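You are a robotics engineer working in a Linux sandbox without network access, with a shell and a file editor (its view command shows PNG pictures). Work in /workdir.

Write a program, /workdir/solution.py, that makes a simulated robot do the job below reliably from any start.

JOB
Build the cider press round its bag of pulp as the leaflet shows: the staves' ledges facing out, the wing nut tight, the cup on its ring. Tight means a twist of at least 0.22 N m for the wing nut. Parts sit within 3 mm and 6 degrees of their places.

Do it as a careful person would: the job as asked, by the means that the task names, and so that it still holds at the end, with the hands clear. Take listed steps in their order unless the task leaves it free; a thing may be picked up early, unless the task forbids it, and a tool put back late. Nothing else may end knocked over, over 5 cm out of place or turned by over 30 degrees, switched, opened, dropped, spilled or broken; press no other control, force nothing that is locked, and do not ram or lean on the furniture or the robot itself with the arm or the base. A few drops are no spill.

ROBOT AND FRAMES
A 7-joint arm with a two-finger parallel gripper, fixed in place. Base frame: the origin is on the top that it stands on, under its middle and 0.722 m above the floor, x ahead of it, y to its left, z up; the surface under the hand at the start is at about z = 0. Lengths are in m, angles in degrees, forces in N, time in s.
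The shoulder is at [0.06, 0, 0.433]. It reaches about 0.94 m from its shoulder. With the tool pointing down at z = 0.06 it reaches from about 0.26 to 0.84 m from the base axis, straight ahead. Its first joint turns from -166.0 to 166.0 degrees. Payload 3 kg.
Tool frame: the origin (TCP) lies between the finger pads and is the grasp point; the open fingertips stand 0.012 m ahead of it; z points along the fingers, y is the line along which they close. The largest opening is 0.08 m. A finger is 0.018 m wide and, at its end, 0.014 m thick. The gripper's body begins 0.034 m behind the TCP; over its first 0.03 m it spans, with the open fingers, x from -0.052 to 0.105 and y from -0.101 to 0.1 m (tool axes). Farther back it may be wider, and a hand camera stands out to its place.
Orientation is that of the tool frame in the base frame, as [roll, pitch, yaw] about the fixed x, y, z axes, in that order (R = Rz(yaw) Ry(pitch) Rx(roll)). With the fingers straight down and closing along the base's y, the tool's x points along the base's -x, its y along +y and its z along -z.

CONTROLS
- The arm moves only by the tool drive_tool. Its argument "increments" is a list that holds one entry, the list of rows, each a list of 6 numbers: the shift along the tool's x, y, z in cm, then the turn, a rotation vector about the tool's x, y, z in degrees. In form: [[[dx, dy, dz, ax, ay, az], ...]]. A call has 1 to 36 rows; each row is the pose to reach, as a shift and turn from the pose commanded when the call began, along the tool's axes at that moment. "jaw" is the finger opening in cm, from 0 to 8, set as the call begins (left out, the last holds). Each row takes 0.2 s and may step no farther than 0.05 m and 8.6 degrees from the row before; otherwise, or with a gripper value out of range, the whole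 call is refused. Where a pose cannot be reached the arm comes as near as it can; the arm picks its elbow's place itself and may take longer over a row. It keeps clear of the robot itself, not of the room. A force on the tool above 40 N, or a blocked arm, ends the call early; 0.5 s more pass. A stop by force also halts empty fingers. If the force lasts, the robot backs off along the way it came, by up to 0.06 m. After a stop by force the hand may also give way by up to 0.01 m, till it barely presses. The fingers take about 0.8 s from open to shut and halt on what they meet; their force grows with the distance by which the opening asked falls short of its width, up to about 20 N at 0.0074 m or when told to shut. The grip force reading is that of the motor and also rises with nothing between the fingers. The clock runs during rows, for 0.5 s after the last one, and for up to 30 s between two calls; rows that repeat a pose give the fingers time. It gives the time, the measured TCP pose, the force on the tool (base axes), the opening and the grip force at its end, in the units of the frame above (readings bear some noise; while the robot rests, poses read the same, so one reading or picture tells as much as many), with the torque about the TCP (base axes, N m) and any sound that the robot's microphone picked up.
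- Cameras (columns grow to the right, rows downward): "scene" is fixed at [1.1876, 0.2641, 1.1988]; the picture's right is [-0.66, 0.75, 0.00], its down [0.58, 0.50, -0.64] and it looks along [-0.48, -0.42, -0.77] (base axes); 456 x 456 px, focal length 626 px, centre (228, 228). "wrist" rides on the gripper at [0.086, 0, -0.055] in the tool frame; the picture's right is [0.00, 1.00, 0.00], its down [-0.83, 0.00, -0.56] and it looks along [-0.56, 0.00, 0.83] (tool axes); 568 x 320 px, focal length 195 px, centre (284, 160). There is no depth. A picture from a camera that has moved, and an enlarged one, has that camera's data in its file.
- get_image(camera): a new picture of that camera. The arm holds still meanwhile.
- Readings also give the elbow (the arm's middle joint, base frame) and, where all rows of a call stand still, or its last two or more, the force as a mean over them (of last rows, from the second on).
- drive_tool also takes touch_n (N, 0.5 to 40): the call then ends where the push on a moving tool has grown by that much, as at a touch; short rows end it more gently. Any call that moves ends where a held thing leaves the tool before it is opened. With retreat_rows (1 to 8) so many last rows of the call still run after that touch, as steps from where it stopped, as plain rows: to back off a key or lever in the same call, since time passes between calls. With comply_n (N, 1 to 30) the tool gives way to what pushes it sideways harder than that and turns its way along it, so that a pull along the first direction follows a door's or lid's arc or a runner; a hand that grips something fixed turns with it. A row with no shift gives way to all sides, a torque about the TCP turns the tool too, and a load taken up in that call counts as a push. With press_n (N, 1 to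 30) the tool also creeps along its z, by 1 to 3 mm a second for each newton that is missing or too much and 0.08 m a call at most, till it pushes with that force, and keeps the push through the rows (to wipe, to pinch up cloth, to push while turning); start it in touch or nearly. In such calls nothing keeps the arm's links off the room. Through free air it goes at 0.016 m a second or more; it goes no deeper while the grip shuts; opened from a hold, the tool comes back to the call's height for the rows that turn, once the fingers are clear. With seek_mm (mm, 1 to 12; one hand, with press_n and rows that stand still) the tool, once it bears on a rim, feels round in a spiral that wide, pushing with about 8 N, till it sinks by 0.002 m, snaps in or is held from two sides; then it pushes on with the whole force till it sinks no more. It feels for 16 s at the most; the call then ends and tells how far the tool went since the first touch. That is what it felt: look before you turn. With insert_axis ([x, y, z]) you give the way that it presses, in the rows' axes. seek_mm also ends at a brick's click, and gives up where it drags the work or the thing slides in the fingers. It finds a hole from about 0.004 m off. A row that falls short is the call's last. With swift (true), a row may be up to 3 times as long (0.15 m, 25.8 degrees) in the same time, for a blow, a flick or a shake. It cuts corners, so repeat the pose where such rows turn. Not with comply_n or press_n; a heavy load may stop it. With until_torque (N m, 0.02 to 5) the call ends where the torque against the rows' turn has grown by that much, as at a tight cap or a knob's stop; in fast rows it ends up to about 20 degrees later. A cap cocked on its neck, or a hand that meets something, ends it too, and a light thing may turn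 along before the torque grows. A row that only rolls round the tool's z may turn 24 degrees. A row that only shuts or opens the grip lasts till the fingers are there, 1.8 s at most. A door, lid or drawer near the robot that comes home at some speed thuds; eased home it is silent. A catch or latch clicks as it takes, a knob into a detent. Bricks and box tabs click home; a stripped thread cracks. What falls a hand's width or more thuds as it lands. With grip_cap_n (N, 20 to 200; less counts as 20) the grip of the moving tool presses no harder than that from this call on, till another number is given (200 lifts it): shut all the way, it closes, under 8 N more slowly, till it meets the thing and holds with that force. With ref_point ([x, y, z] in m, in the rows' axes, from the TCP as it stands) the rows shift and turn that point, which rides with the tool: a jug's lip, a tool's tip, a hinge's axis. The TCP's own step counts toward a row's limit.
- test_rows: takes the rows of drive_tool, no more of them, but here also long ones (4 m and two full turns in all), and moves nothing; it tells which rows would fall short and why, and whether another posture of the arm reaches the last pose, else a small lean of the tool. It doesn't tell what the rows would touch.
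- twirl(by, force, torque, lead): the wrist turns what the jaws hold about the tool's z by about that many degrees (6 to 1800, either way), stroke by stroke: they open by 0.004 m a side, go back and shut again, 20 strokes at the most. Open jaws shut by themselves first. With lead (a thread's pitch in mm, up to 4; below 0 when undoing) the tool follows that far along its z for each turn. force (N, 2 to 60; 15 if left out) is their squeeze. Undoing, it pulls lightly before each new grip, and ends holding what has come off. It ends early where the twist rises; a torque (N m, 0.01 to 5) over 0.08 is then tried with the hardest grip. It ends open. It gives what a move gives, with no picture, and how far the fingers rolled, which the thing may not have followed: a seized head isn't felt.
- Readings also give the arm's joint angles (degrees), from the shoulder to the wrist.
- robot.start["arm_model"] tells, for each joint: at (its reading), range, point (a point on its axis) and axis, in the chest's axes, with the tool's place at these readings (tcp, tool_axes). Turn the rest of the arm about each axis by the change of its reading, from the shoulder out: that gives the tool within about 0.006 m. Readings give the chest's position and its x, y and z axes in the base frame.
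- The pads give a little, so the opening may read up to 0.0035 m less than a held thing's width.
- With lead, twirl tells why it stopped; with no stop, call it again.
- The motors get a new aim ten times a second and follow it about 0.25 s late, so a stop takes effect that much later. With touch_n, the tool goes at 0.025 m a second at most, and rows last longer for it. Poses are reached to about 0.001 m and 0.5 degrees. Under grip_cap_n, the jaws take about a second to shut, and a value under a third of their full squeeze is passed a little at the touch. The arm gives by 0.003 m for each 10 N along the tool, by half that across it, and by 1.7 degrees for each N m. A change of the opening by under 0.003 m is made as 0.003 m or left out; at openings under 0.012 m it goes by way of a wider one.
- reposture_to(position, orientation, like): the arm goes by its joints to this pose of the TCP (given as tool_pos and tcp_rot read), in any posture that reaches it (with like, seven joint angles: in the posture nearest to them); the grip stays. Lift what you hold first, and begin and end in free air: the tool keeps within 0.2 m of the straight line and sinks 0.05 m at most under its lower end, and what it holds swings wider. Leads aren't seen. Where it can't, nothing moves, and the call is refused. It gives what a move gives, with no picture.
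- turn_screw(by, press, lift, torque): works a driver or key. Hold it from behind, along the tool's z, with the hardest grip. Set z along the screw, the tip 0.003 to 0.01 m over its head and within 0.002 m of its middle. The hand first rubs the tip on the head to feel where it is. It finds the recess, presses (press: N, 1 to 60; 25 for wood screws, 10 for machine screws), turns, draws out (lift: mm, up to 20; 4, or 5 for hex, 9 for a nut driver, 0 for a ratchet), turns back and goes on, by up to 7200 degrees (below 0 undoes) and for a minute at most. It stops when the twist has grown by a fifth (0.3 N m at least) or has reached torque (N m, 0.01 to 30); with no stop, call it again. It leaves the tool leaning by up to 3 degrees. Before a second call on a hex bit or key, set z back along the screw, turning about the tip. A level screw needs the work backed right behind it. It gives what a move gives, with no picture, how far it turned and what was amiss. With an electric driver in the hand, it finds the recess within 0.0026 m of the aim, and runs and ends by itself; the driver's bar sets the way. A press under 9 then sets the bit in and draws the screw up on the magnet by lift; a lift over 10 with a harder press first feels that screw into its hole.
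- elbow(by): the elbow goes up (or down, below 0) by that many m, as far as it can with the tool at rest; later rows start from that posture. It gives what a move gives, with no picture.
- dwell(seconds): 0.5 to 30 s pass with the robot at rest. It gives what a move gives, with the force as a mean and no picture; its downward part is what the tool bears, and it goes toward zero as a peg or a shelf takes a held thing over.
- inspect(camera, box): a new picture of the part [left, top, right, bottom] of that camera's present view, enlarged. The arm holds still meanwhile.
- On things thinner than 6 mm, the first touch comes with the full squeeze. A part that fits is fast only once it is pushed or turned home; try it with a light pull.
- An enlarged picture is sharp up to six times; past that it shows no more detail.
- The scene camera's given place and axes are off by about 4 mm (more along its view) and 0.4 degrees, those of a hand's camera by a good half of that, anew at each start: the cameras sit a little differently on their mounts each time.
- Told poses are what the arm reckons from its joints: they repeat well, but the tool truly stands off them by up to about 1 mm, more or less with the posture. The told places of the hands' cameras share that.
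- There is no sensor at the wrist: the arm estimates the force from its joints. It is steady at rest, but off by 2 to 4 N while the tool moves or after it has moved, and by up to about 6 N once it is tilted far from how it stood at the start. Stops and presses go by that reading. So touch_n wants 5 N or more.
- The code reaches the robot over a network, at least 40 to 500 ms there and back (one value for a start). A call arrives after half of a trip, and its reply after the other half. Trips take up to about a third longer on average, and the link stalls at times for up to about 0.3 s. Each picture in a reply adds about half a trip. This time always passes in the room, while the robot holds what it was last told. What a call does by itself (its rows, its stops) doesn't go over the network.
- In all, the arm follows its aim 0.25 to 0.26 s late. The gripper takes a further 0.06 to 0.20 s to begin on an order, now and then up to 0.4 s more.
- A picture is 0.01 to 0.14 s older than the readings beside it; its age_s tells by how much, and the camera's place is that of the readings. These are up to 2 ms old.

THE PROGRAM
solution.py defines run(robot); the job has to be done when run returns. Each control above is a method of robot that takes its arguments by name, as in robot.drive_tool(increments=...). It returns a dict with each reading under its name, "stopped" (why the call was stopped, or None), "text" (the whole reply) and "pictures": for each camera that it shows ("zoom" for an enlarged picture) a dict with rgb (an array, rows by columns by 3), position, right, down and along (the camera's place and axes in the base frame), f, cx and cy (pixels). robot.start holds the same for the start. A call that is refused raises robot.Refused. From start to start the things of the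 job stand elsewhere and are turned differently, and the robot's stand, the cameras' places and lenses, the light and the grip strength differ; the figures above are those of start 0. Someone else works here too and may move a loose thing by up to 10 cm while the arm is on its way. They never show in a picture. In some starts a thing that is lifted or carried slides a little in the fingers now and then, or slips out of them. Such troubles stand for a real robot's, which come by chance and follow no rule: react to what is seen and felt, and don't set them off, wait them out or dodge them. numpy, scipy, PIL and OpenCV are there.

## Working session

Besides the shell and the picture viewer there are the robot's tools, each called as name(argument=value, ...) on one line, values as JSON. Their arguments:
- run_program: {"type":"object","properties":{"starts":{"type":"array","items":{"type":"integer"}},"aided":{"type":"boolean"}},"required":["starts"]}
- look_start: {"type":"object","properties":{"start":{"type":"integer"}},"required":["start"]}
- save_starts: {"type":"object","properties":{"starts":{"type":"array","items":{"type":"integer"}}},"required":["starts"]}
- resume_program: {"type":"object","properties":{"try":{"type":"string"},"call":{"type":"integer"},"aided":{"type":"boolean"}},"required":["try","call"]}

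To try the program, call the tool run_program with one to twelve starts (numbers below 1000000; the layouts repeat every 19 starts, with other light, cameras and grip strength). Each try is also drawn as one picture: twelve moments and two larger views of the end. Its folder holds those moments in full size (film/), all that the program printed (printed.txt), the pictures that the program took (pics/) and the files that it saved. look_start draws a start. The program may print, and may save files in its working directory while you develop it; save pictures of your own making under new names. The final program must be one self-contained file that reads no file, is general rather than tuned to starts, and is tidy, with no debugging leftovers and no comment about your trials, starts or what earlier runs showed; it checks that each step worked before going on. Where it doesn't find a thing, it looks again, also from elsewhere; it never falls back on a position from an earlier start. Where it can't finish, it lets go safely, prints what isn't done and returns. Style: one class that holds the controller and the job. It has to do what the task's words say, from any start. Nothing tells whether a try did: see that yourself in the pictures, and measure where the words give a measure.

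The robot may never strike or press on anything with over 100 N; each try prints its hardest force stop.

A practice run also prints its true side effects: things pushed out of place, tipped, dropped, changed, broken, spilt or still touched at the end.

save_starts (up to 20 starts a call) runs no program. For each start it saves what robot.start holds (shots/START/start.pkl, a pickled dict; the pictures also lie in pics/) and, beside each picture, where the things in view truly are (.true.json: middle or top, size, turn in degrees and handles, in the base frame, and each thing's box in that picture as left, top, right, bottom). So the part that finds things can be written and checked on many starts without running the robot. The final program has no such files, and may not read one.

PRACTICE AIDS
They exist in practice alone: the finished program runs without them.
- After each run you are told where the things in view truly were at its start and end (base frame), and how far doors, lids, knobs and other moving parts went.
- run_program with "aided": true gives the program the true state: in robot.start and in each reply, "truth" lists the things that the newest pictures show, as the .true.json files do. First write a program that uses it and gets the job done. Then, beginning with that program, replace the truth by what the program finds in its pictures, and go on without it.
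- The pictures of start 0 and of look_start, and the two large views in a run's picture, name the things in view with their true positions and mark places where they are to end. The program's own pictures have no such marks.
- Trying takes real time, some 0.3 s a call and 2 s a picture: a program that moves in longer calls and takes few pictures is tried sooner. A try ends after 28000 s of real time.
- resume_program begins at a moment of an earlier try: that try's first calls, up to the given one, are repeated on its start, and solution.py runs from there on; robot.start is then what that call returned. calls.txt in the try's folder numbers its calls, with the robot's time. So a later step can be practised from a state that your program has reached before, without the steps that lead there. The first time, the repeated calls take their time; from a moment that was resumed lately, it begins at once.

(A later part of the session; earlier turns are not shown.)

```bash
cd /workdir; cat dev/p6_control.py
```

```text
# ---------------------------------------------------------------- the controller and the job

RUN_UP = np.array([1.5, 1.5, 5]) * MM
Mishap, Impasse = InterruptedError, LookupError


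class CiderPress:
    """Drives the robot through the leaflet's steps."""

    def __init__(self, robot):
        self.robot = robot
        self.random = np.random.default_rng(0)
        self.limits = np.array(robot.start["arm_model"]["range"]).T
        self.mount = np.eye(4)
        self.things = [make_thing("pedestal", np.eye(4))]
        self.focal = robot.start["pictures"]["wrist"]["f"]
        self.caution, self.failed = 1.0, []
        self.mat = self.stand = None
        self.held = self.hold = self.grip = None
        self.opening = robot.start["width"]
        self.note(robot.start)
        self.aim = self.above = self.tool

    # ------------------------------------------------------------ moving

    def note(self, reply):
        self.tool = pose(reply["tool_pos"], Rotation.from_euler("xyz", reply["tcp_rot"], degrees=True).as_matrix())
        self.joints = np.array(reply["joint angles"])
        self.force, self.torque = np.array(reply["ft_force"]), np.array(reply["ft_torque"])
        self.width = reply["width"]
        self.stopped = reply["stopped"]
        self.reply = reply
        log_stop(self)
        if self.held and self.width < max(self.grip.width - 0.005, 0.3 * self.grip.width):
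            part, self.held, self.aim = self.held, None, self.tool
            part.pose, part.lost = self.tool @ self.hold, True
            raise Mishap(f"the {part.name} slipped out of the fingers")

    def rows(self, poses):
        twists = [twist_between(np.eye(4), inverse(self.aim) @ p) for p in poses]
        return [[np.r_[100 * t[:3], np.degrees(t[3:])].round(4).tolist() for t in twists]]

    def move(self, *targets, stride=0.025, swing=7.0, rest=0, **options):
        """Moves the tool in straight lines. Only a move that feels its way (options) may be stopped."""
        poses = [self.aim]
        for target in targets:
            start = poses[-1]
            distance, degrees = gap(start, target)
            count = int(max(distance / stride, degrees / swing)) + 1
            poses += [twisted(start, twist_between(start, target) * (k + 1) / count) for k in range(count)]
        poses = poses[1:] + poses[-1:] * rest
        while poses:
            part, poses = poses[:36], poses[36:]
            self.note(self.robot.drive_tool(increments=self.rows(part), **options))
            distance, degrees = gap(self.tool, part[-1])
            if self.stopped or distance > 0.008 or degrees > 4:
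                self.aim = self.tool
                if options:
                    return
                raise Mishap(f"the hand did not get where it was to go: {self.stopped}")
            self.aim = part[-1]

    def jaws(self, opening, **options):
        self.opening = min(opening, 0.08)
        self.move(self.aim, jaw=round(100 * self.opening, 3), **options)

    def travel(self, joints):
        """Takes the arm to that posture through free air."""
        clutter = self.clutter()
        route = self.route(self.joints, joints, clutter)
        if route is None:
            raise Mishap("no free way for the arm")
        for posture in route:
            self.swing_to(posture)

    def swing_to(self, joints, splits=2):
        """Goes to the posture by the joints, in stages where the tool's path would bulge or sag."""
        places = link_poses(np.linspace(self.joints, joints, 9))[:, 7, :3, 3]
        bulge = np.linalg.norm(places - np.linspace(places[0], places[-1], 9), axis=1).max()
        if bulge > 0.14 or places[:, 2].min() < places[[0, -1], 2].min() - 0.03:
            self.swing_to((self.joints + joints) / 2, splits)
            self.swing_to(joints, splits)
            return
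        target = link_poses(joints)[7]
        angles = Rotation.from_matrix(target[:3, :3]).as_euler("xyz", degrees=True)
        try:
            reply = self.robot.reposture_to(position=target[:3, 3].tolist(), orientation=angles.tolist(), like=joints.tolist())
        except self.robot.Refused as refusal:
            log("refused", self.joints, joints, refusal)
            if not splits:
                raise Mishap(f"the arm refused a posture: {refusal}") from refusal
            self.swing_to((self.joints + joints) / 2, splits - 1)
            self.swing_to(joints, splits - 1)
            return
        self.above = None
        self.note(reply)
        log_swing(self, joints)
        arrived = not self.stopped and gap(self.tool, target)[0] < 0.01
        self.aim = self.above = target if arrived else self.tool
        if not arrived:
            raise Mishap(f"the arm was stopped on its way: {self.stopped}")

    # ------------------------------------------------------------ room for the arm and the hand

    def others(self, *skipped):
        return [t for t in self.things if t is not self.held and not any(t is s for s in skipped)]

    def clutter(self, *skipped):
        return make_clutter(self.others(*skipped))

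    def floor(self, points):
        """Height up to which the room under the points counts as taken."""
        return ground(self.mat, points, 0.004) if self.mat else np.full(points.shape[:-1], 0.29)

    def room(self, centres, sizes, clutter):
        """The least free space round a set of balls (..., ball, 3)."""
        above = centres[..., 2] - self.floor(centres)
        return (np.minimum(clutter.tree.query(centres, distance_upper_bound=0.15)[0], above) - sizes).min(-1)

    def arm_room(self, joints, clutter):
        """Free space round the arm's links, and between the hand and the arm."""
        frames = link_poses(joints)
        balls = arm_balls(frames)
        hand = np.einsum("nij,kj->nki", frames[:, 7, :3, :3], HAND_BALLS[:, :3]) + frames[:, None, 7, :3, 3]
        outer, sizes = np.concatenate([balls[:, 10:], hand], 1), np.r_[BALL_SIZE[10:], HAND_BALLS[:, 3]]
        column = np.clip(outer[..., 2:], 0.1, SHOULDER[2]) * Z + SHOULDER * (X + Y)
        girth = np.interp(outer[..., 2], (0.12, 0.2), (0.078, 0.06))
        to_column = (np.linalg.norm(outer - column, axis=2) - girth - sizes).min(1)
        to_arm = np.linalg.norm(outer[:, :, None] - balls[:, None, :4], axis=3) - BALL_SIZE[:4] - sizes[:, None]
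        to_wrist = np.linalg.norm(hand[:, :, None] - balls[:, None, 7:11], axis=3) - BALL_SIZE[7:11] - HAND_BALLS[:, 3:]
        return np.minimum.reduce([self.room(balls, BALL_SIZE, clutter), to_column, to_arm.min((1, 2)), to_wrist.min((1, 2)) + 0.02])

    def air(self, tools, clutter):
        """Free space round the hand, and what it carries, at tool poses on its way."""
        balls = HAND_BALLS
        if self.held:
            points = carry(self.hold, self.held.shape.marks)
            balls = np.r_[balls, np.c_[points, np.full(len(points), 0.006)]]
        centres = np.einsum("nij,kj->nki", tools[:, :3, :3], balls[:, :3]) + tools[:, None, :3, 3]
        return self.room(centres, balls[:, 3], clutter)

    def hand_room(self, tool, opening, clutter, sweep=0):
        """Free space round the hand's true shape, up to 0.02 m. The fingertips may go near the ground."""
        hand = hand_shape(round(opening / MM), sweep)
        corners = carry(tool, hand.corners)
        height = corners[:, 2] - self.floor(corners)
        least = min(0.02, np.where(hand.corners[:, 2] > 0, 8 * (height - 0.7 * MM), height).min())
        return least if least < 0 else clearance(hand, tool, clutter, least)

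    def strain(self, joints):
        """How awkward postures are: near the joints' ends, stretched, or with the elbow aside."""
        spare = np.minimum(joints - self.limits[0], self.limits[1] - joints)
        return (np.sum(np.maximum(1 - spare / 25, 0) ** 2, -1) + np.maximum(1 - joints[..., 3] / 55, 0) ** 2 * 3
                + (np.maximum(joints[..., 3] - 152, 0) / 8) ** 2 + (joints[..., 2] / 110) ** 2 + (joints[..., 4] / 200) ** 2)

    def postures(self, *tools):
        """The rows of postures that take the tool through those poses, the easiest first."""
        joints = np.stack([solve_arm(tool, ROLLS).reshape(-1, 7) for tool in tools], 1)
        valid = ((joints > self.limits[0] + 4) & (joints < self.limits[1] - 4)).all((1, 2)) & (joints[..., 3] > 36).all(1)
        joints = joints[valid & (np.abs(np.diff(joints, axis=1)) < 50).all((1, 2))]
        return joints[np.argsort(self.strain(joints).max(1))]

    def freedom(self, joints, clutter):
        """Free space round the arm, the hand and its load in each posture."""
        return np.minimum(self.air(link_poses(joints)[:, 7], clutter), self.arm_room(joints, clutter) + 0.012)

    def free_stretch(self, start, end, ends, clutter):
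        """How far a line of postures keeps its height and its distance, or at least gains them near the route's ends."""
        joints = np.linspace(start, end, int(np.abs(end - start).max() / 2) + 3)
        places = link_poses(joints)[:, 7, :3, 3]
        gone = np.linalg.norm(places[:, None] - ends.places, axis=2)
        needed = np.minimum(0.022, (ends.freedom - 0.003 + 0.1 * gone).min(1))
        lowest = np.minimum(0.18, (ends.places[:, 2] - 0.01 + 0.3 * gone).min(1))
        blocked = np.flatnonzero((self.freedom(joints, clutter) < needed) | (places[:, 2] < lowest))
        return joints[max(blocked[0] - 3, 0)] if len(blocked) else end

    def raised(self, joints, height):
        """The posture most like that one with the tool higher up, and nearer to a handy reach."""
        tool = link_poses(joints)[7]
        out = (tool[:3, 3] - SHOULDER) * (X + Y)
        inward = np.clip(0.45 - np.linalg.norm(out), -height, height) * unit(out) / 2
        options = np.r_[self.postures(pose(inward + height * Z) @ tool)[:, 0], [joints]]
        return options[np.argmin(np.abs(options - joints).max(1)[:-1] + 10 * self.strain(options[:-1])) if len(options) > 1 else 0]

    def route(self, start, end, clutter):
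        """The postures by which to go to the end: by way of raised ones, or else as two trees of them find."""
        both = np.array([start, end])
        ends = Record(places=link_poses(both)[:, 7, :3, 3], freedom=self.freedom(both, clutter))
        trees = [[start]], [[end]]

        def grow(tree, aim):
            path = min(tree, key=lambda path: np.linalg.norm((path[-1] - aim) * JOINT_WEIGHTS))
            tree.append([*path, self.free_stretch(path[-1], aim, ends, clutter)])
            return tree[-1][-1]

        for attempt in range(400):
            side = attempt % 2
            if attempt < 7:
                aim = self.raised(both[side], 0.07 * ((attempt + 1) // 2)) if attempt else start
            else:
                near = trees[side][self.random.integers(len(trees[side]))][-1]
                toward = (both[1 - side] - near) * self.random.random((16, 7)) + self.random.normal(0, 30, (16, 7))
                aims = np.clip(near + toward * self.random.uniform(0.2, 1), self.limits[0] + 6, self.limits[1] - [6, 6, 6, 16, 6, 6, 6])
                aim = aims[np.argmax(np.minimum(self.freedom(aims, clutter), 0.07))]
            aim = grow(trees[side], aim)
            if grow(trees[1 - side], aim) is aim:
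                path, route = [*trees[0][-1], *trees[1][-1][-2::-1]], []
                while len(path) > 1:
                    path = path[next((k for k in range(len(path) - 1, 1, -1)
                                      if self.free_stretch(path[0], path[k], ends, clutter) is path[k]), 1):]
                    route.append(path[0])
                self.tries = attempt
                return route
        return None

    # ------------------------------------------------------------ looking

    def snap(self, points=None, margin=0.01):
        """A picture by the hand's camera, enlarged to the points, or to all above the fingers."""
        box_ = np.array([93, 0, 475, 215])
        if points is not None:
            camera = Record(pose=self.tool @ CAMERA @ self.mount, f=self.focal, centre=WRIST_SIZE / 2)
            pixels = project(camera, points)
            pad = margin * camera.f / np.linalg.norm(points - camera.pose[:3, 3], axis=1).min()
            low, high = np.clip([pixels.min(0) - pad, pixels.max(0) + pad], 0, WRIST_SIZE)
            half = WRIST_SIZE * np.clip(((high - low) / WRIST_SIZE).max(), 1 / 6, 1) / 2
            middle = np.clip((low + high) / 2, half, WRIST_SIZE - half)
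            box_ = np.r_[middle - half, middle + half]
        picture = self.robot.inspect(camera="wrist", box=np.round(box_).astype(int).tolist())["pictures"]["zoom"]
        view = make_view(picture, self.mount)
        self.aim = self.tool = view.tool = view.told @ inverse(CAMERA)
        view.blockers = [Record(shape=finger_shape(round(self.width / MM)), pose=view.tool)]
        return view

    def face(self, point, eyes, merit=None):
        """Takes the camera to the best of the eyes that it can reach, looking at the point."""
        clutter, options = self.clutter(), []
        for k, eye in enumerate(eyes):
            along = unit(point - eye)
            side = unit(np.cross(along, [0.6, 0.8, 0.01]))
            frame = pose(eye, np.c_[side, np.cross(along, side), along])
            tools = np.array([frame @ turn(Z, roll) @ inverse(SIGHT) for roll in range(0, 360, 30)])
            for tool in tools[self.air(tools, clutter) > 0.02]:
                joints = self.postures(tool)[:12, 0]
                if len(joints):
                    cost = self.strain(joints) + np.abs(joints - self.joints).max(1) / 70
                    options.append((cost.min() - (0 if merit is None else merit[k]), joints[cost.argmin()]))
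        for _, joints in sorted(options, key=lambda option: option[0])[:40]:
            if self.arm_room(joints[None], clutter)[0] > 0.02 and self.route(self.joints, joints, clutter):
                try:
                    self.travel(joints)
                    return True
                except Mishap as mishap:
                    print(f"Setback: {mishap}.")
        return False

    def survey_spots(self):
        """Points of the table to look at: those on or near the mat as the scene camera shows it."""
        spots = np.array([(x, y, 0) for x in np.arange(-0.3, 0.95, 0.2) for y in np.arange(-0.9, 0.95, 0.2)])
        reach = np.linalg.norm(spots[:, :2] - SHOULDER[:2], axis=1)
        spots = spots[(reach > 0.13) & (reach < 0.9)]
        scene = make_view(self.robot.start["pictures"]["scene"])
        cells = np.stack([*np.meshgrid(np.arange(-0.5, 1.2, 0.01), np.arange(-1.2, 1.2, 0.01)), np.zeros((240, 170))], -1)
        green = is_green(sample(scene, cells)) & in_frame(scene, cells) & (np.linalg.norm(cells, axis=2) < 1.1)
        green = cv2.morphologyEx(green.astype(np.uint8), cv2.MORPH_OPEN, np.ones((5, 5)))
        if green.sum() > 1000:
            spots = spots[cKDTree(cells[green > 0]).query(spots)[0] < 0.19]
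        return spots

    def survey(self, scatter=0.0):
        """Pictures of the whole table from above."""
        views, spots = [], [spot + self.random.normal(0, scatter, 3) * (X + Y) for spot in self.survey_spots()]
        while spots:
            here = (self.tool @ CAMERA)[:3, 3]
            spot = spots.pop(int(np.argmin([np.linalg.norm((s - here)[:2]) + 0.3 * np.radians(bearing(s - SHOULDER))
                                            for s in spots])))
            outward = unit((spot - SHOULDER) * (X + Y))
            aside = np.array([0, -0.1, 0.1, -0.2, 0.2, 0.3])
            if self.face(spot, [spot + 0.45 * Z + a * outward for a in aside], -6 * np.abs(aside)):
                views.append(self.snap())
        return views
```

```bash
cd /workdir; cat dev/p4_shapes.py dev/p4b_grips.py
```

```text
# ---------------------------------------------------------------- the things, drawn in mm

def around(solids, count):
    return [carry(turn(Z, 360 * k / count), solid) for k in range(count) for solid in solids]


def stand_shape():
    socket = [box(68, 71, -20, 20, 65, 83), box(50.7, 53.4, -16.7, 16.7, 65, 83),
              box(53.4, 68, 16.7, 20, 65, 83), box(53.4, 68, -20, -16.7, 65, 83)]
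    spout = [box(80, 106, -12.1, 12.1, 61.5, 65), box(84, 106, 9.2, 12.1, 65, 73), box(84, 106, -12.1, -9.2, 65, 73)]
    return make_shape([box(-95, 150, -88, 88, 0, 15.8), lathe((86.2, 58), (86.2, 65), sides=48),
                       *tube(82.1, 86.2, 65, 76.2, 48, skip=1), *spout, *around(socket, 8)],
                      [lathe((62, 15), (62, 58)), lathe((46, 65), (50, 80), (50, 139), (45, 147)),
                       lathe((6, 147), (6, 219), (4, 222), sides=12)])


def mat_shape():
    """The green mat with the rack and the leaflet that stand on it."""
    ribs = [box(162 + 66 * k, 203 + 66 * k, y - 3.3, y + 3.3, 9, 25) for k in range(4) for y in (136, 157.4, 204, 225.4)]
    leaflet = [(x, y, z) for x in (-410, 11) for y, z in ((-62, 13), (-218, 285), (-221, 283), (-65, 9))]
    easel = [(x, y, z) for x in (-410, 11) for y, z in ((-70, 9), (-259, 9), (-215, 270))]
    return make_shape([box(-469, 469, -259, 259, 0, 9), *ribs, leaflet], [easel], piece=12, grain=7, above=11)


def stave_shape():
    tongue = [(x, y, z) for y in (-15.9, 15.9)
              for x, z in ((-6.5, 83), (1.7, 83), (1.7, 101), (-0.8, 105), (-5.2, 105), (-6.5, 103.5))]
    return make_shape([box(-6.5, 6.5, -15.9, 15.9, 0, 83), np.array(tongue)], grain=3)


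def nut_shape():
    wing = [carry(shift(z=16.5) @ turn(Y, 90), lathe((5.6, 14), (5.6, 48), sides=16)),
            carry(shift(54, 0, 16.5), lathe((4.2, -9), (9, -4), (9, 4), (4.2, 9), sides=16))]
    return make_shape([lathe((15, 0), (15, 26)), *around(wing, 2)],
                      circles=[(0, 26, 6.3, 1), (0, 0, 6.3, -1)], piece=5)


SHAPES = {
    "mat": mat_shape(),
    "stand": stand_shape(),
    "stave": stave_shape(),
    "hoop": make_shape([*tube(65.3, 68.5, 0, 16, 48), *around([box(68.5, 90, -7, 7, 0, 16)], 2)]),
    "half plate": make_shape([lathe((51.2, 0), (51.2, 11), sides=20, start=-82.2, end=82.2),
                              box(19, 33, -35.5, 35.5, 11, 28)]),
    "block": make_shape([box(-43, 43, -10, 10, 0, 20)]),
    "disc": make_shape([lathe((28, 0), (28, 12))], circles=[(0, 12, 6.9, 1), (0, 0, 6.9, -1)]),
    "wing nut": nut_shape(),
    "cup": make_shape([lathe((24.2, 0), (24.5, 33.5)), lathe((26.3, 33.5), (26.3, 36))], circles=[(0, 36, 22.6, 1)]),
    "pedestal": make_shape([], [box(-200, 147, -122, 222, 58, 100), lathe((100, 0), (100, 58)),
                                carry(shift(-165, 180), lathe((45, 100), (35, 1200), sides=12))], grain=8),
}


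MAT_SIZE = np.array([0.938, 0.518])
MAT_HEIGHT = 0.009
TRAY = np.r_[lathe((88, 60), (88, 80)), [(0, 0, 222)]] * MM


def make_thing(name, at):
    return Record(name=name, shape=SHAPES[name], pose=at, seat=None, lost=False)


def corners_of(thing):
    return carry(thing.pose, thing.shape.corners)


def middle_of(thing):
    return carry(thing.pose, thing.shape.centre)


def fingers(opening):
    inner = opening / 2
    return around([box(-9, 9, inner, inner + 14, -7, 12),
                   np.r_[box(-9, 9, inner + 2, inner + 14, -7, -7), box(-10.5, 10.5, inner + 2, inner + 27, -35, -24)]], 2)


@lru_cache(maxsize=None)
def finger_shape(opening):
    """What the fingers hide from the hand's camera, with some margin."""
    return make_shape([], [(solid[:, None] + box(-1.5, 1.5, -0.5, 0.5, -1.5, 1.5)).reshape(-1, 3)
                           for solid in fingers(opening)], grain=25)


@lru_cache(maxsize=None)
def hand_shape(opening, sweep=0):
    """The hand in the tool frame, its fingers that many mm apart, with the room that it sweeps in backing off."""
    body = np.r_[box(-18, 18, -96, 96, -33, -33), box(-21, 21, -105, 105, -45, -45), box(-32, 32, -105, 105, -112, -100)]
    camera = np.array([(92 + x, y, -63 + z) for y in (-16, 16) for x, z in ((20, -3), (3, 20), (-20, 3), (-3, -20))])
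    bracket = np.r_[box(20, 20, -9, 9, -100, -86), box(85, 85, -9, 9, -74, -58)]
    solids = [*fingers(opening), body, box(-53, -30, -18, 18, -82, -41), camera, bracket, box(-46, 46, -96, 46, -155, -108)]
    return make_shape([], [np.r_[solid, solid - sweep * Z] for solid in solids], grain=200)


# Balls that cover the hand on its way: centre in the tool frame (mm), radius (mm).
HAND_BALLS = np.array([*[(0, y, -2, 24) for y in (-40, -14, 14, 40)],
                       *[(0, y, z, 36) for y in (-80, -40, 0, 40, 80) for z in (-52, -92)],
                       (-38, 0, -62, 30), (92, 0, -63, 25), (55, 0, -80, 22), (0, -55, -130, 52)]) * MM
CAMERA = shift(0.0856, 0, -0.0537) @ turn(Y, -34.2) @ turn(Z, 90)
SIGHT = pose(CAMERA[:3, 3]) @ turn(Y, -19)
ROLLS = np.arange(-204.0, 116.0, 6.0)
EASY_POSTURE = np.array([0, -10, 0, 105, 0, 75, 0])
JOINT_WEIGHTS = np.array([1, 1, 0.7, 0.8, 0.5, 0.5, 0.25])
WRIST_SIZE = np.array([568, 320])


# ---------------------------------------------------------------- grips and places, in mm

PAD_POINTS = np.array([(x, 0, z) for x in np.arange(-7.5, 8) for z in np.arange(-6, 11.5)])
ALL_ROUND, FROM_ABOVE = range(-180, 180, 10), range(-60, 61, 10)
ROUND = ("disc", "cup")


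def pinches(frame, width, faces, xs, zs, tilts, final=()):
    """Grips that close along the frame's y on faces (x0, x1, z0, z1), with the TCP at each x and z.

    The hand leans by the tilt toward the frame's x. Only at the final tilts may it put a part in its seat.
    """
    grips, faces = [], np.array(faces)[:, None]
    frame = pose(frame[:3, 3] * MM, frame[:3, :3])
    for tilt, roll in product(tilts, (0, 180)):
        axes = turn(Y, tilt) @ turn(X, 180) @ turn(Z, roll)
        for x, z in product(xs, zs):
            pad = (carry(axes, PAD_POINTS) + (x, 0, z))[:, [0, 2]]
            contact = pad[((pad >= faces[..., [0, 2]]) & (pad < faces[..., [1, 3]])).all(2).any(0)]
            firmness = np.linalg.norm(contact.std(0)) if len(contact) > 5 else 0
            if firmness > 2 and len(contact) > 7 * min(np.ptp(faces[0, 0, :2]), 7):
                grips.append(Record(pose=frame @ shift(x * MM, 0, z * MM) @ axes, width=width * MM,
                                    contact=carry(frame, MM * np.insert(contact.mean(0), 1, 0)),
                                    final=tilt in final, cost=(7 / firmness) ** 2 / (1 + (width > 45))))
    return grips


def round_pinches(width, height, zs, yaws, final=()):
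    return [grip for yaw in yaws for grip in pinches(turn(Z, yaw), width, [(-0.5, 0.5, 0, height)], [0], zs, FROM_ABOVE, final)]


@lru_cache(maxsize=None)
def grips_for(name):
    """All grips on a part, the firmest and best balanced first."""
    if name == "stave":
        side, back = [(-6.5, 6.5, 0, 83), (-6.5, 1.7, 83, 103)], [(-15.9, 15.9, 0, 83)]
        grips = [*pinches(np.eye(4), 31.8, side, (-2, 1.5, 7), (90, 97), FROM_ABOVE, range(0, 51)),
                 *pinches(np.eye(4), 31.8, side, (8.5, 10, 11.5), (72, 78), range(0, 61, 10), range(0, 51)),
                 *pinches(np.eye(4), 31.8, side, (-9.5, -7, 0, 7, 9.5), (70, 50, 25), ALL_ROUND, range(0, 51)),
                 *pinches(shift(-2.4) @ turn(Z, 90), 8.2, [(-15.9, 15.9, 83, 101)], (-8, 0, 8), (97, 101), ALL_ROUND),
                 *pinches(turn(Z, 90), 13, back, (-10, 0, 10), (70, 50, 25), ALL_ROUND)]
    elif name == "hoop":
        grips = [*[grip for yaw in (0, 180) for grip in
                   pinches(turn(Z, yaw), 14, [(68.5, 90, 0, 16)], (80, 83), (14, 17), FROM_ABOVE, range(-30, 31))],
                 *[grip for yaw in (30, 60, 90, 120, 150) for side in (0, 180) for grip in
                   pinches(turn(Z, yaw + side) @ shift(66.9) @ turn(Z, 90), 3.2, [(-9, 9, 0, 16)], [0], (14, 17), (-20, 0, 20))]]
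    elif name == "half plate":
        rib, across = [(-35.5, 35.5, 11, 28)], shift(26) @ turn(Z, 90)
        grips = [*pinches(across, 14, rib, (-22, -20, 20, 22), (30, 31.5, 33, 34.5), FROM_ABOVE, FROM_ABOVE),
                 *pinches(across, 14, rib, (-28, 0, 28), (25, 28), FROM_ABOVE),
                 *pinches(shift(26), 71, [(-7, 7, 11, 28)], [0], (25, 28), FROM_ABOVE)]
    elif name == "block":
        grips = pinches(np.eye(4), 20, [(-43, 43, 0, 20)], (-34, -26, -20, 0, 20, 26, 34), (15, 18, 21), FROM_ABOVE, FROM_ABOVE)
    elif name == "disc":
        grips = round_pinches(56, 12, (13.5, 15, 16.5), range(0, 180, 20), range(-40, 41))
    elif name == "cup":
        grips = round_pinches(50, 36, (26, 32, 38), range(0, 180, 10), FROM_ABOVE)
    else:
        grips = [*round_pinches(30, 26, (16, 20), [0], [0]), *round_pinches(30, 26, (16, 20), (-25, 25))]
    middle = SHAPES[name].core.mean(0)
    for grip in grips:
        grip.cost += np.linalg.norm(grip.contact - middle) / 0.05
        grip.clear = None
    return sorted(grips, key=lambda grip: grip.cost)


@lru_cache(maxsize=None)
def lone_part(name):
    return make_clutter([make_thing(name, np.eye(4))])


def clears_part(name, grip):
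    """Whether the hand can come into that grip without meeting the part itself."""
    if grip.clear is None:
        hand = hand_shape(round(grip.width / MM) + 5, 60)
        grip.clear = clearance(hand, grip.pose, lone_part(name)) > 0.8 * MM
    return grip.clear


def seat(name, yaw, place, symmetry, *ways):
    """Where a part belongs in the stand's frame, and the ways there as offsets from that place."""
    def at(offset):
        return turn(Z, yaw) @ pose(np.add(place, offset) * MM)

    return Record(name=name, pose=at(0), ways=[[at(offset) for offset in [*way, 0]] for way in ways],
                  twins=[turn(Z, a) for a in range(0, 360, symmetry)])


LEAFLET = [
    *[seat("stave", yaw, (60.7, 0, 65.5), 360, [(3, 0, 112), (0, 0, 22)], [(22, 0, 45), (0, 0, 22)])
      for yaw in (0, 90, 180, 270, 45, 135, 225, 315)],
    seat("hoop", 0, (0, 0, 148.5), 180, [(0, 0, 90), (0, 0, 28)]),
    *[seat("half plate", yaw, (0.8, 0, 147), 360, [(4, 0, 60), (0.4, 0, 29)]) for yaw in (0, 180)],
    *[seat("block", yaw, (0, 19, 175), 180, [(0, 4, 55), (0, 0, 7)]) for yaw in (0, 180)],
    seat("disc", 0, (0, 0, 195), 20, [(0, 0, 60), (0, 0, 32)]),
    seat("wing nut", 0, (0, 0, 220), 30, [(0, 0, 40), (0, 0, 7)]),
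    seat("cup", 0, (117, 0, 15.8), 10, [(45, 0, 70), (32, 0, 4), (0, 0, 4)],
         *[[(20, side * 75, 70), (8, side * 45, 4), (0, 0, 4)] for side in (1, -1)]),
]


def site(at, ways=None, seat=None, stations=None):
    """A pose at which a part lies or is to lie, with what is known of how the hand can serve it there."""
    return Record(pose=at, ways=ways, seat=seat, stations={} if stations is None else stations)


def squared(at):
    """The attitude, turned by the least that brings one of its axes upright."""
    up = at[:3, np.abs(at[2, :3]).argmax()]
    return pose(axes=Rotation.align_vectors([Z * np.sign(up[2])], [up])[0].as_matrix() @ at[:3, :3])


def presses(name, at, count, rng):
    """Ways to press on a part's top and so drag it: tool pose, opening and whether it can turn the part.

    First come those with both fingertips far apart, then that many by chance with one.
    """
    corners = SHAPES[name].corners
    heights = carry(squared(at), corners)[:, 2]
    top = carry(at, corners[heights > heights.max() - MM])
    middle, axes = top.mean(0), np.linalg.svd(top - top.mean(0))[2][:2]
    size = np.ptp(top @ axes.T, axis=0)
    for tilt, yaw in product(range(-40, 41, 10), () if name in ROUND else (90, 270)):
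        attitude = turn(Z, bearing(axes[0]) + yaw) @ turn(Y, tilt) @ turn(X, 180)
        yield pose(middle) @ attitude @ shift(-0.009 * np.sign(tilt), 0, -0.012), np.clip(size[0] - 0.036, 0.012, 0.05), True
    for opening in rng.choice([0, 0.04, 0.08], count):
        attitude = turn(heading(rng.uniform(0, 360)), rng.uniform(0, 45)) @ turn(Z, rng.uniform(0, 360)) @ turn(X, 180)
        tips = carry(attitude, hand_shape(round(opening / MM)).corners)
        tips = tips[tips[:, 2] < tips[:, 2].min() + 0.0003]
        place = middle + (rng.uniform(-1, 1, 2) * np.clip(size / 2 - 0.007, 0, 0.014 if name in ROUND else 0.03)) @ axes
        yield pose(place - tips.mean(0)) @ attitude, opening, False


def misfit(stand, seat, at):
    """Distance and angle by which a part at that pose is off its seat on the stand."""
    off = inverse(stand @ seat.pose) @ at
    distance = np.linalg.norm(carry(off, SHAPES[seat.name].centre) - SHAPES[seat.name].centre)
    return distance, angle(off[:3, 2], Z) if len(seat.twins) > 2 else min(gap(off, twin)[1] for twin in seat.twins)
```

```bash
cd /workdir; cat dev/p1_geom.py dev/p2_arm.py
```

```text
"""Builds the cider press round its bag of pulp.

The hand camera finds the parts by fitting their known shapes to the edges in its pictures.
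Each part is then gripped in a way that the arm reaches and that keeps the hand clear of
everything else, measured again in the fingers, set down by touch and checked in its place.
Lengths are in metres and angles in degrees, except in the shapes, which are drawn in mm.
"""
from functools import lru_cache
from itertools import product, takewhile
from types import SimpleNamespace as Record

import cv2
import numpy as np
from scipy.linalg import block_diag
from scipy.ndimage import gaussian_filter1d
from scipy.spatial import ConvexHull, cKDTree
from scipy.spatial.transform import Rotation

MM = 0.001
PATCH = 0.012
X, Y, Z = np.eye(3)


# ---------------------------------------------------------------- poses (4 x 4 matrices)

def unit(v):
    v = np.asarray(v, float)
    return v / np.maximum(np.linalg.norm(v, axis=-1, keepdims=True), 1e-12)


def pose(place=(0, 0, 0), axes=None):
    t = np.eye(4)
    t[:3, 3] = place
    if axes is not None:
        t[:3, :3] = axes
    return t


def shift(x=0.0, y=0.0, z=0.0):
    return pose((x, y, z))


def turn(axis, degrees):
    return pose(axes=Rotation.from_rotvec(np.radians(degrees) * np.asarray(axis)).as_matrix())


def inverse(t):
    return np.linalg.inv(t)


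def carry(t, points):
    return np.asarray(points) @ t[:3, :3].T + t[:3, 3]


def twisted(t, twist):
    """The pose shifted by twist[:3] and turned about its own origin by twist[3:] (radians)."""
    return pose(t[:3, 3] + twist[:3], Rotation.from_rotvec(twist[3:]).as_matrix() @ t[:3, :3])


def twist_between(a, b):
    return np.r_[b[:3, 3] - a[:3, 3], Rotation.from_matrix(b[:3, :3] @ a[:3, :3].T).as_rotvec()]


def gap(a, b):
    """Distance and angle between two poses."""
    twist = twist_between(a, b)
    return np.linalg.norm(twist[:3]), np.degrees(np.linalg.norm(twist[3:]))


def angle(u, v):
    return np.degrees(np.arccos(np.clip(np.dot(unit(u), unit(v)), -1, 1)))


def heading(degrees):
    return np.array([np.cos(np.radians(degrees)), np.sin(np.radians(degrees)), 0.0])


def bearing(v):
    return np.degrees(np.arctan2(v[1], v[0]))


# ---------------------------------------------------------------- shapes (unions of convex solids)

def box(x0, x1, y0, y1, z0, z1):
    return np.array(list(product((x0, x1), (y0, y1), (z0, z1))), float)


def lathe(*profile, sides=24, start=0, end=360):
    """Corners of a round solid, or of a sector of it, from (radius, height) pairs."""
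    return np.array([r * heading(a) + h * Z for r, h in profile
                     for a in np.linspace(start, end, sides + 1)])


def tube(inner, outer, z0, z1, sides=36, skip=0):
    step = 360 / sides
    return [lathe((inner, z0), (outer, z0), (inner, z1), (outer, z1), sides=1, start=k * step,
                  end=(k + 1) * step) for k in range(skip, sides - skip)]


def depth_in(shape, points):
    """For each point and solid, how far the point lies outside (below 0: inside) that solid."""
    return np.maximum.reduceat(points @ shape.planes[:, :3].T + shape.planes[:, 3], shape.first, axis=1)


def make_shape(solids, unseen=(), circles=(), piece=6, grain=4, above=-np.inf):
    """Planes, short edge pieces and skin points of solids, the points in patches round fewer marks.

    The unseen solids give no edges; circles (x, z, radius, facing up 1 or down -1) add some.
    """
    planes, first, edges, rims, faces, corners, core = [], [], [], [], [], [], []
    for index, solid in enumerate([*solids, *unseen]):
        solid = np.asarray(solid) * MM
        hull = ConvexHull(solid)
        first.append(len(planes))
        planes.extend(np.unique(hull.equations.round(7), axis=0))
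        corners.extend(solid[hull.vertices])
        core.extend(np.concatenate(np.linspace(solid.mean(0) + 0 * solid, solid, 5)[:4]))
        for i, (face, beside) in enumerate(zip(hull.simplices, hull.neighbors)):
            for k, j in enumerate(beside):
                n1, n2 = hull.equations[[i, j], :3]
                a, b = solid[np.delete(face, k)]
                if j > i and n1 @ n2 < 0.9:
                    rims.extend(np.linspace(a, b, int(2 * np.linalg.norm(b - a) / (grain * MM)) + 2))
                if j > i and n1 @ n2 < 0.9999 and index < len(solids):
                    count = max(1, round(np.linalg.norm(b - a) / (piece * MM)))
                    edges += [(a + (b - a) * (s + 0.5) / count, (b - a) / (2 * count), n1, n2)
                              for s in range(count)]
            a, b, c = solid[face]
            count = int(np.linalg.norm([a - b, b - c, c - a], axis=1).max() / (grain * MM)) + 1
            u, v = np.triu_indices(count + 1)
            faces.extend(a + np.outer(u, b - a) / count + np.outer(count - v, c - a) / count)
    shape = Record(planes=np.array(planes), first=np.array(first), corners=np.array(corners),
                   core=thinned(np.array(core), 4 * MM))
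    edges = np.array(edges).reshape(-1, 4, 3)
    for out, other in ((2, 3), (3, 2)):
        out, other = edges[:, out], edges[:, other]
        inward = unit(out * np.sum(out * other, 1, keepdims=True) - other)
        edges = edges[depth_in(shape, edges[:, 0] + (0.3 * inward + 0.1 * out) * MM).min(1) > 0]
    for x, z, radius, facing in circles:
        count = max(12, round(2 * np.pi * radius / piece))
        edges = np.r_[edges, [(np.array([x, 0, z]) * MM + radius * MM * heading(a),
                               heading(a + 90) * np.pi * radius * MM / count, facing * Z, facing * Z)
                              for a in np.arange(count) * 360 / count]]
    shape.mid, shape.half, shape.n1, shape.n2 = edges.transpose(1, 0, 2)
    shape.sharp = (np.sum(shape.n1 * shape.n2, 1) < 0.87) | (shape.n1 == shape.n2).all(1)
    shape.skin = np.r_[thinned(np.array(rims), grain * MM / 2), thinned(np.array(faces), grain * MM)]
    sides = np.split(shape.planes, first[1:])
    shape.sides = np.stack([np.resize(side, (max(map(len, sides)), 4)) for side in sides], 1)
    shape.skin = shape.skin[shape.skin[:, 2] > above * MM]
    shape.marks = thinned(shape.skin, PATCH)
    shape.patch = cKDTree(shape.marks).query(shape.skin)[1]
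    shape.low, shape.high = shape.corners.min(0), shape.corners.max(0)
    shape.centre = (shape.low + shape.high) / 2
    shape.radius = np.linalg.norm(shape.corners - shape.centre, axis=1).max()
    return shape


def thinned(points, cell):
    return points[np.unique(np.round(points / cell), axis=0, return_index=True)[1]]


def hidden(shape, at, eye, points):
    """Which of the points the shape, standing at that pose, hides from the eye."""
    back = inverse(at)
    eye, points = carry(back, eye), carry(back, points)
    ray = points - eye
    share = np.clip(ray @ (shape.centre - eye) / np.sum(ray * ray, 1), 0, 1)
    near = np.linalg.norm(eye + ray * share[:, None] - shape.centre, axis=1) < shape.radius
    result = np.zeros(len(points), bool)
    if near.any():
        start = shape.planes[:, :3] @ eye + shape.planes[:, 3] + 0.15 * MM
        rate = ray[near] @ shape.planes[:, :3].T + 1e-12
        cross = -start / rate
        enter = np.maximum.reduceat(np.where(rate < 0, cross, 0), shape.first, axis=1)
        leave = np.minimum.reduceat(np.where(rate > 0, cross, 1), shape.first, axis=1)
        result[near] = (np.maximum(enter, 0) < np.minimum(leave, 1)).any(1)
    return result


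def make_clutter(things):
    """The things' skins, kept for quick questions about the room between them."""
    points, marks = (np.concatenate([carry(t.pose, getattr(t.shape, key)) for t in things]) for key in ("skin", "marks"))
    firsts = np.cumsum([0, *[len(t.shape.marks) for t in things]])
    columns = [np.ascontiguousarray(np.c_[p, np.ones(len(p))].T, np.float32) for p in (points, marks)]
    return Record(tree=cKDTree(marks), points=columns[0], marks=columns[1],
                  patch=np.concatenate([t.shape.patch + first for t, first in zip(things, firsts)]))


def gaps_to(shape, at, columns):
    """How far points (columns of x, y, z, 1) lie outside the shape at that pose."""
    return (np.float32(shape.sides @ inverse(at)) @ columns).max(0).min(0)


def clearance(shape, at, clutter, most=0.02):
    """Free space between the shape at that pose and the clutter; below 0 where they cut into each other."""
    gaps = gaps_to(shape, at, clutter.marks)
    least = min(most, gaps.min())
    if least < -MM:
        return least
    near = np.flatnonzero((gaps < least + PATCH).take(clutter.patch))
    return gaps_to(shape, at, clutter.points[:, near]).min(initial=least)


# ---------------------------------------------------------------- the arm's kinematics

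SHOULDER = np.array([0.06, 0.0, 0.433])
UPPER_ARM, FOREARM, ELBOW_OFFSET = 0.316, 0.384, 0.0825
LINKS = [pose(SHOULDER), turn(X, -90), turn(X, 90) @ shift(z=UPPER_ARM),
         turn(X, 90) @ shift(ELBOW_OFFSET), turn(X, -90) @ shift(-ELBOW_OFFSET, 0, FOREARM),
         turn(X, 90), turn(X, 90) @ shift(0.088)]
FLANGE = shift(z=0.207)
READING_SIGN = np.array([1, 1, 1, -1, 1, -1, 1])
READING_ZERO = np.array([0, 0, 0, 0, 0, 180, 180])

# Balls that cover the arm: link, centre in the link's frame (mm), radius (mm).
ARM_BALLS = [(0, 0, 70, 0, 60), (0, 0, -70, 0, 60), (2, 0, 0, -190, 60), (2, 0, 0, -110, 60), (2, 82, 60, 0, 62),
             (3, 0, 0, 60, 62), (3, -82, 80, 0, 62), (4, 0, 0, -220, 60), (4, 0, 50, -160, 55),
             (4, 0, 80, -100, 42), (4, 0, 82, -45, 45), (4, 0, 78, 0, 54), (5, 0, 0, -5, 54), (5, 45, 10, 0, 50),
             *[(6, 0, 0, z, 48) for z in (-42, -10, 22, 54, 86)]]
BALL_LINK = np.array([ball[0] for ball in ARM_BALLS])
BALL_PLACE = np.array([[*ball[1:4], 1000] for ball in ARM_BALLS]) * MM
BALL_SIZE = np.array([ball[4] for ball in ARM_BALLS]) * MM


def spin(radians):
    t = np.zeros(np.shape(radians) + (4, 4))
    t[..., 0, 0] = t[..., 1, 1] = np.cos(radians)
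    t[..., 1, 0] = np.sin(radians)
    t[..., 0, 1] = -t[..., 1, 0]
    t[..., 2, 2] = t[..., 3, 3] = 1
    return t


def link_poses(joints):
    """Poses of the seven links and of the tool for joint readings (..., 7)."""
    q = np.radians(np.asarray(joints) * READING_SIGN + READING_ZERO)
    t, frames = np.eye(4), []
    for k, link in enumerate(LINKS):
        t = t @ link @ spin(q[..., k])
        frames.append(t)
    return np.stack([*frames, t @ FLANGE], -3)


def arm_balls(frames):
    return np.einsum("...kij,kj->...ki", frames[..., BALL_LINK, :3, :], BALL_PLACE)


def solve_arm(tool, rolls):
    """Joint readings (roll, 4 branches, 7) that put the tool there; NaN where none do."""
    q7 = np.radians(rolls + READING_ZERO[6])
    wrist = tool @ inverse(FLANGE) @ spin(-q7) @ inverse(LINKS[6])
    u = np.einsum("nji,nj->ni", wrist[:, :3, :3], SHOULDER - wrist[:, :3, 3])
    upper, fore = complex(-ELBOW_OFFSET, -UPPER_ARM), complex(-ELBOW_OFFSET, FOREARM)
    with np.errstate(invalid="ignore"):
        bend = np.arccos((abs(upper) ** 2 + abs(fore) ** 2 - np.sum(u * u, 1)) / (2 * abs(upper) * abs(fore)))
        q4 = np.angle(upper) - np.angle(fore) + bend
        v = upper * np.exp(-1j * q4) - fore
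        lean = np.arcsin(u[:, 2] / v.real)
    answers = []
    for q5 in (lean, np.pi - lean):
        q6 = np.arctan2(v.imag, v.real * np.cos(q5)) - np.arctan2(u[:, 1], u[:, 0])
        below = LINKS[3] @ spin(q4) @ LINKS[4] @ spin(q5) @ LINKS[5] @ spin(q6)
        r = wrist[:, :3, :3] @ below[:, :3, :3].transpose(0, 2, 1)
        for side in (1, -1):
            answers.append(np.c_[np.arctan2(side * r[:, 1, 2], side * r[:, 0, 2]),
                                 side * np.arccos(np.clip(r[:, 2, 2], -1, 1)),
                                 np.arctan2(side * r[:, 2, 1], -side * r[:, 2, 0]), q4, q5, q6, q7])
    joints = (np.degrees(np.stack(answers, 1)) - READING_ZERO) * READING_SIGN
    joints[..., :6] = (joints[..., :6] + 180) % 360 - 180
    return joints
```

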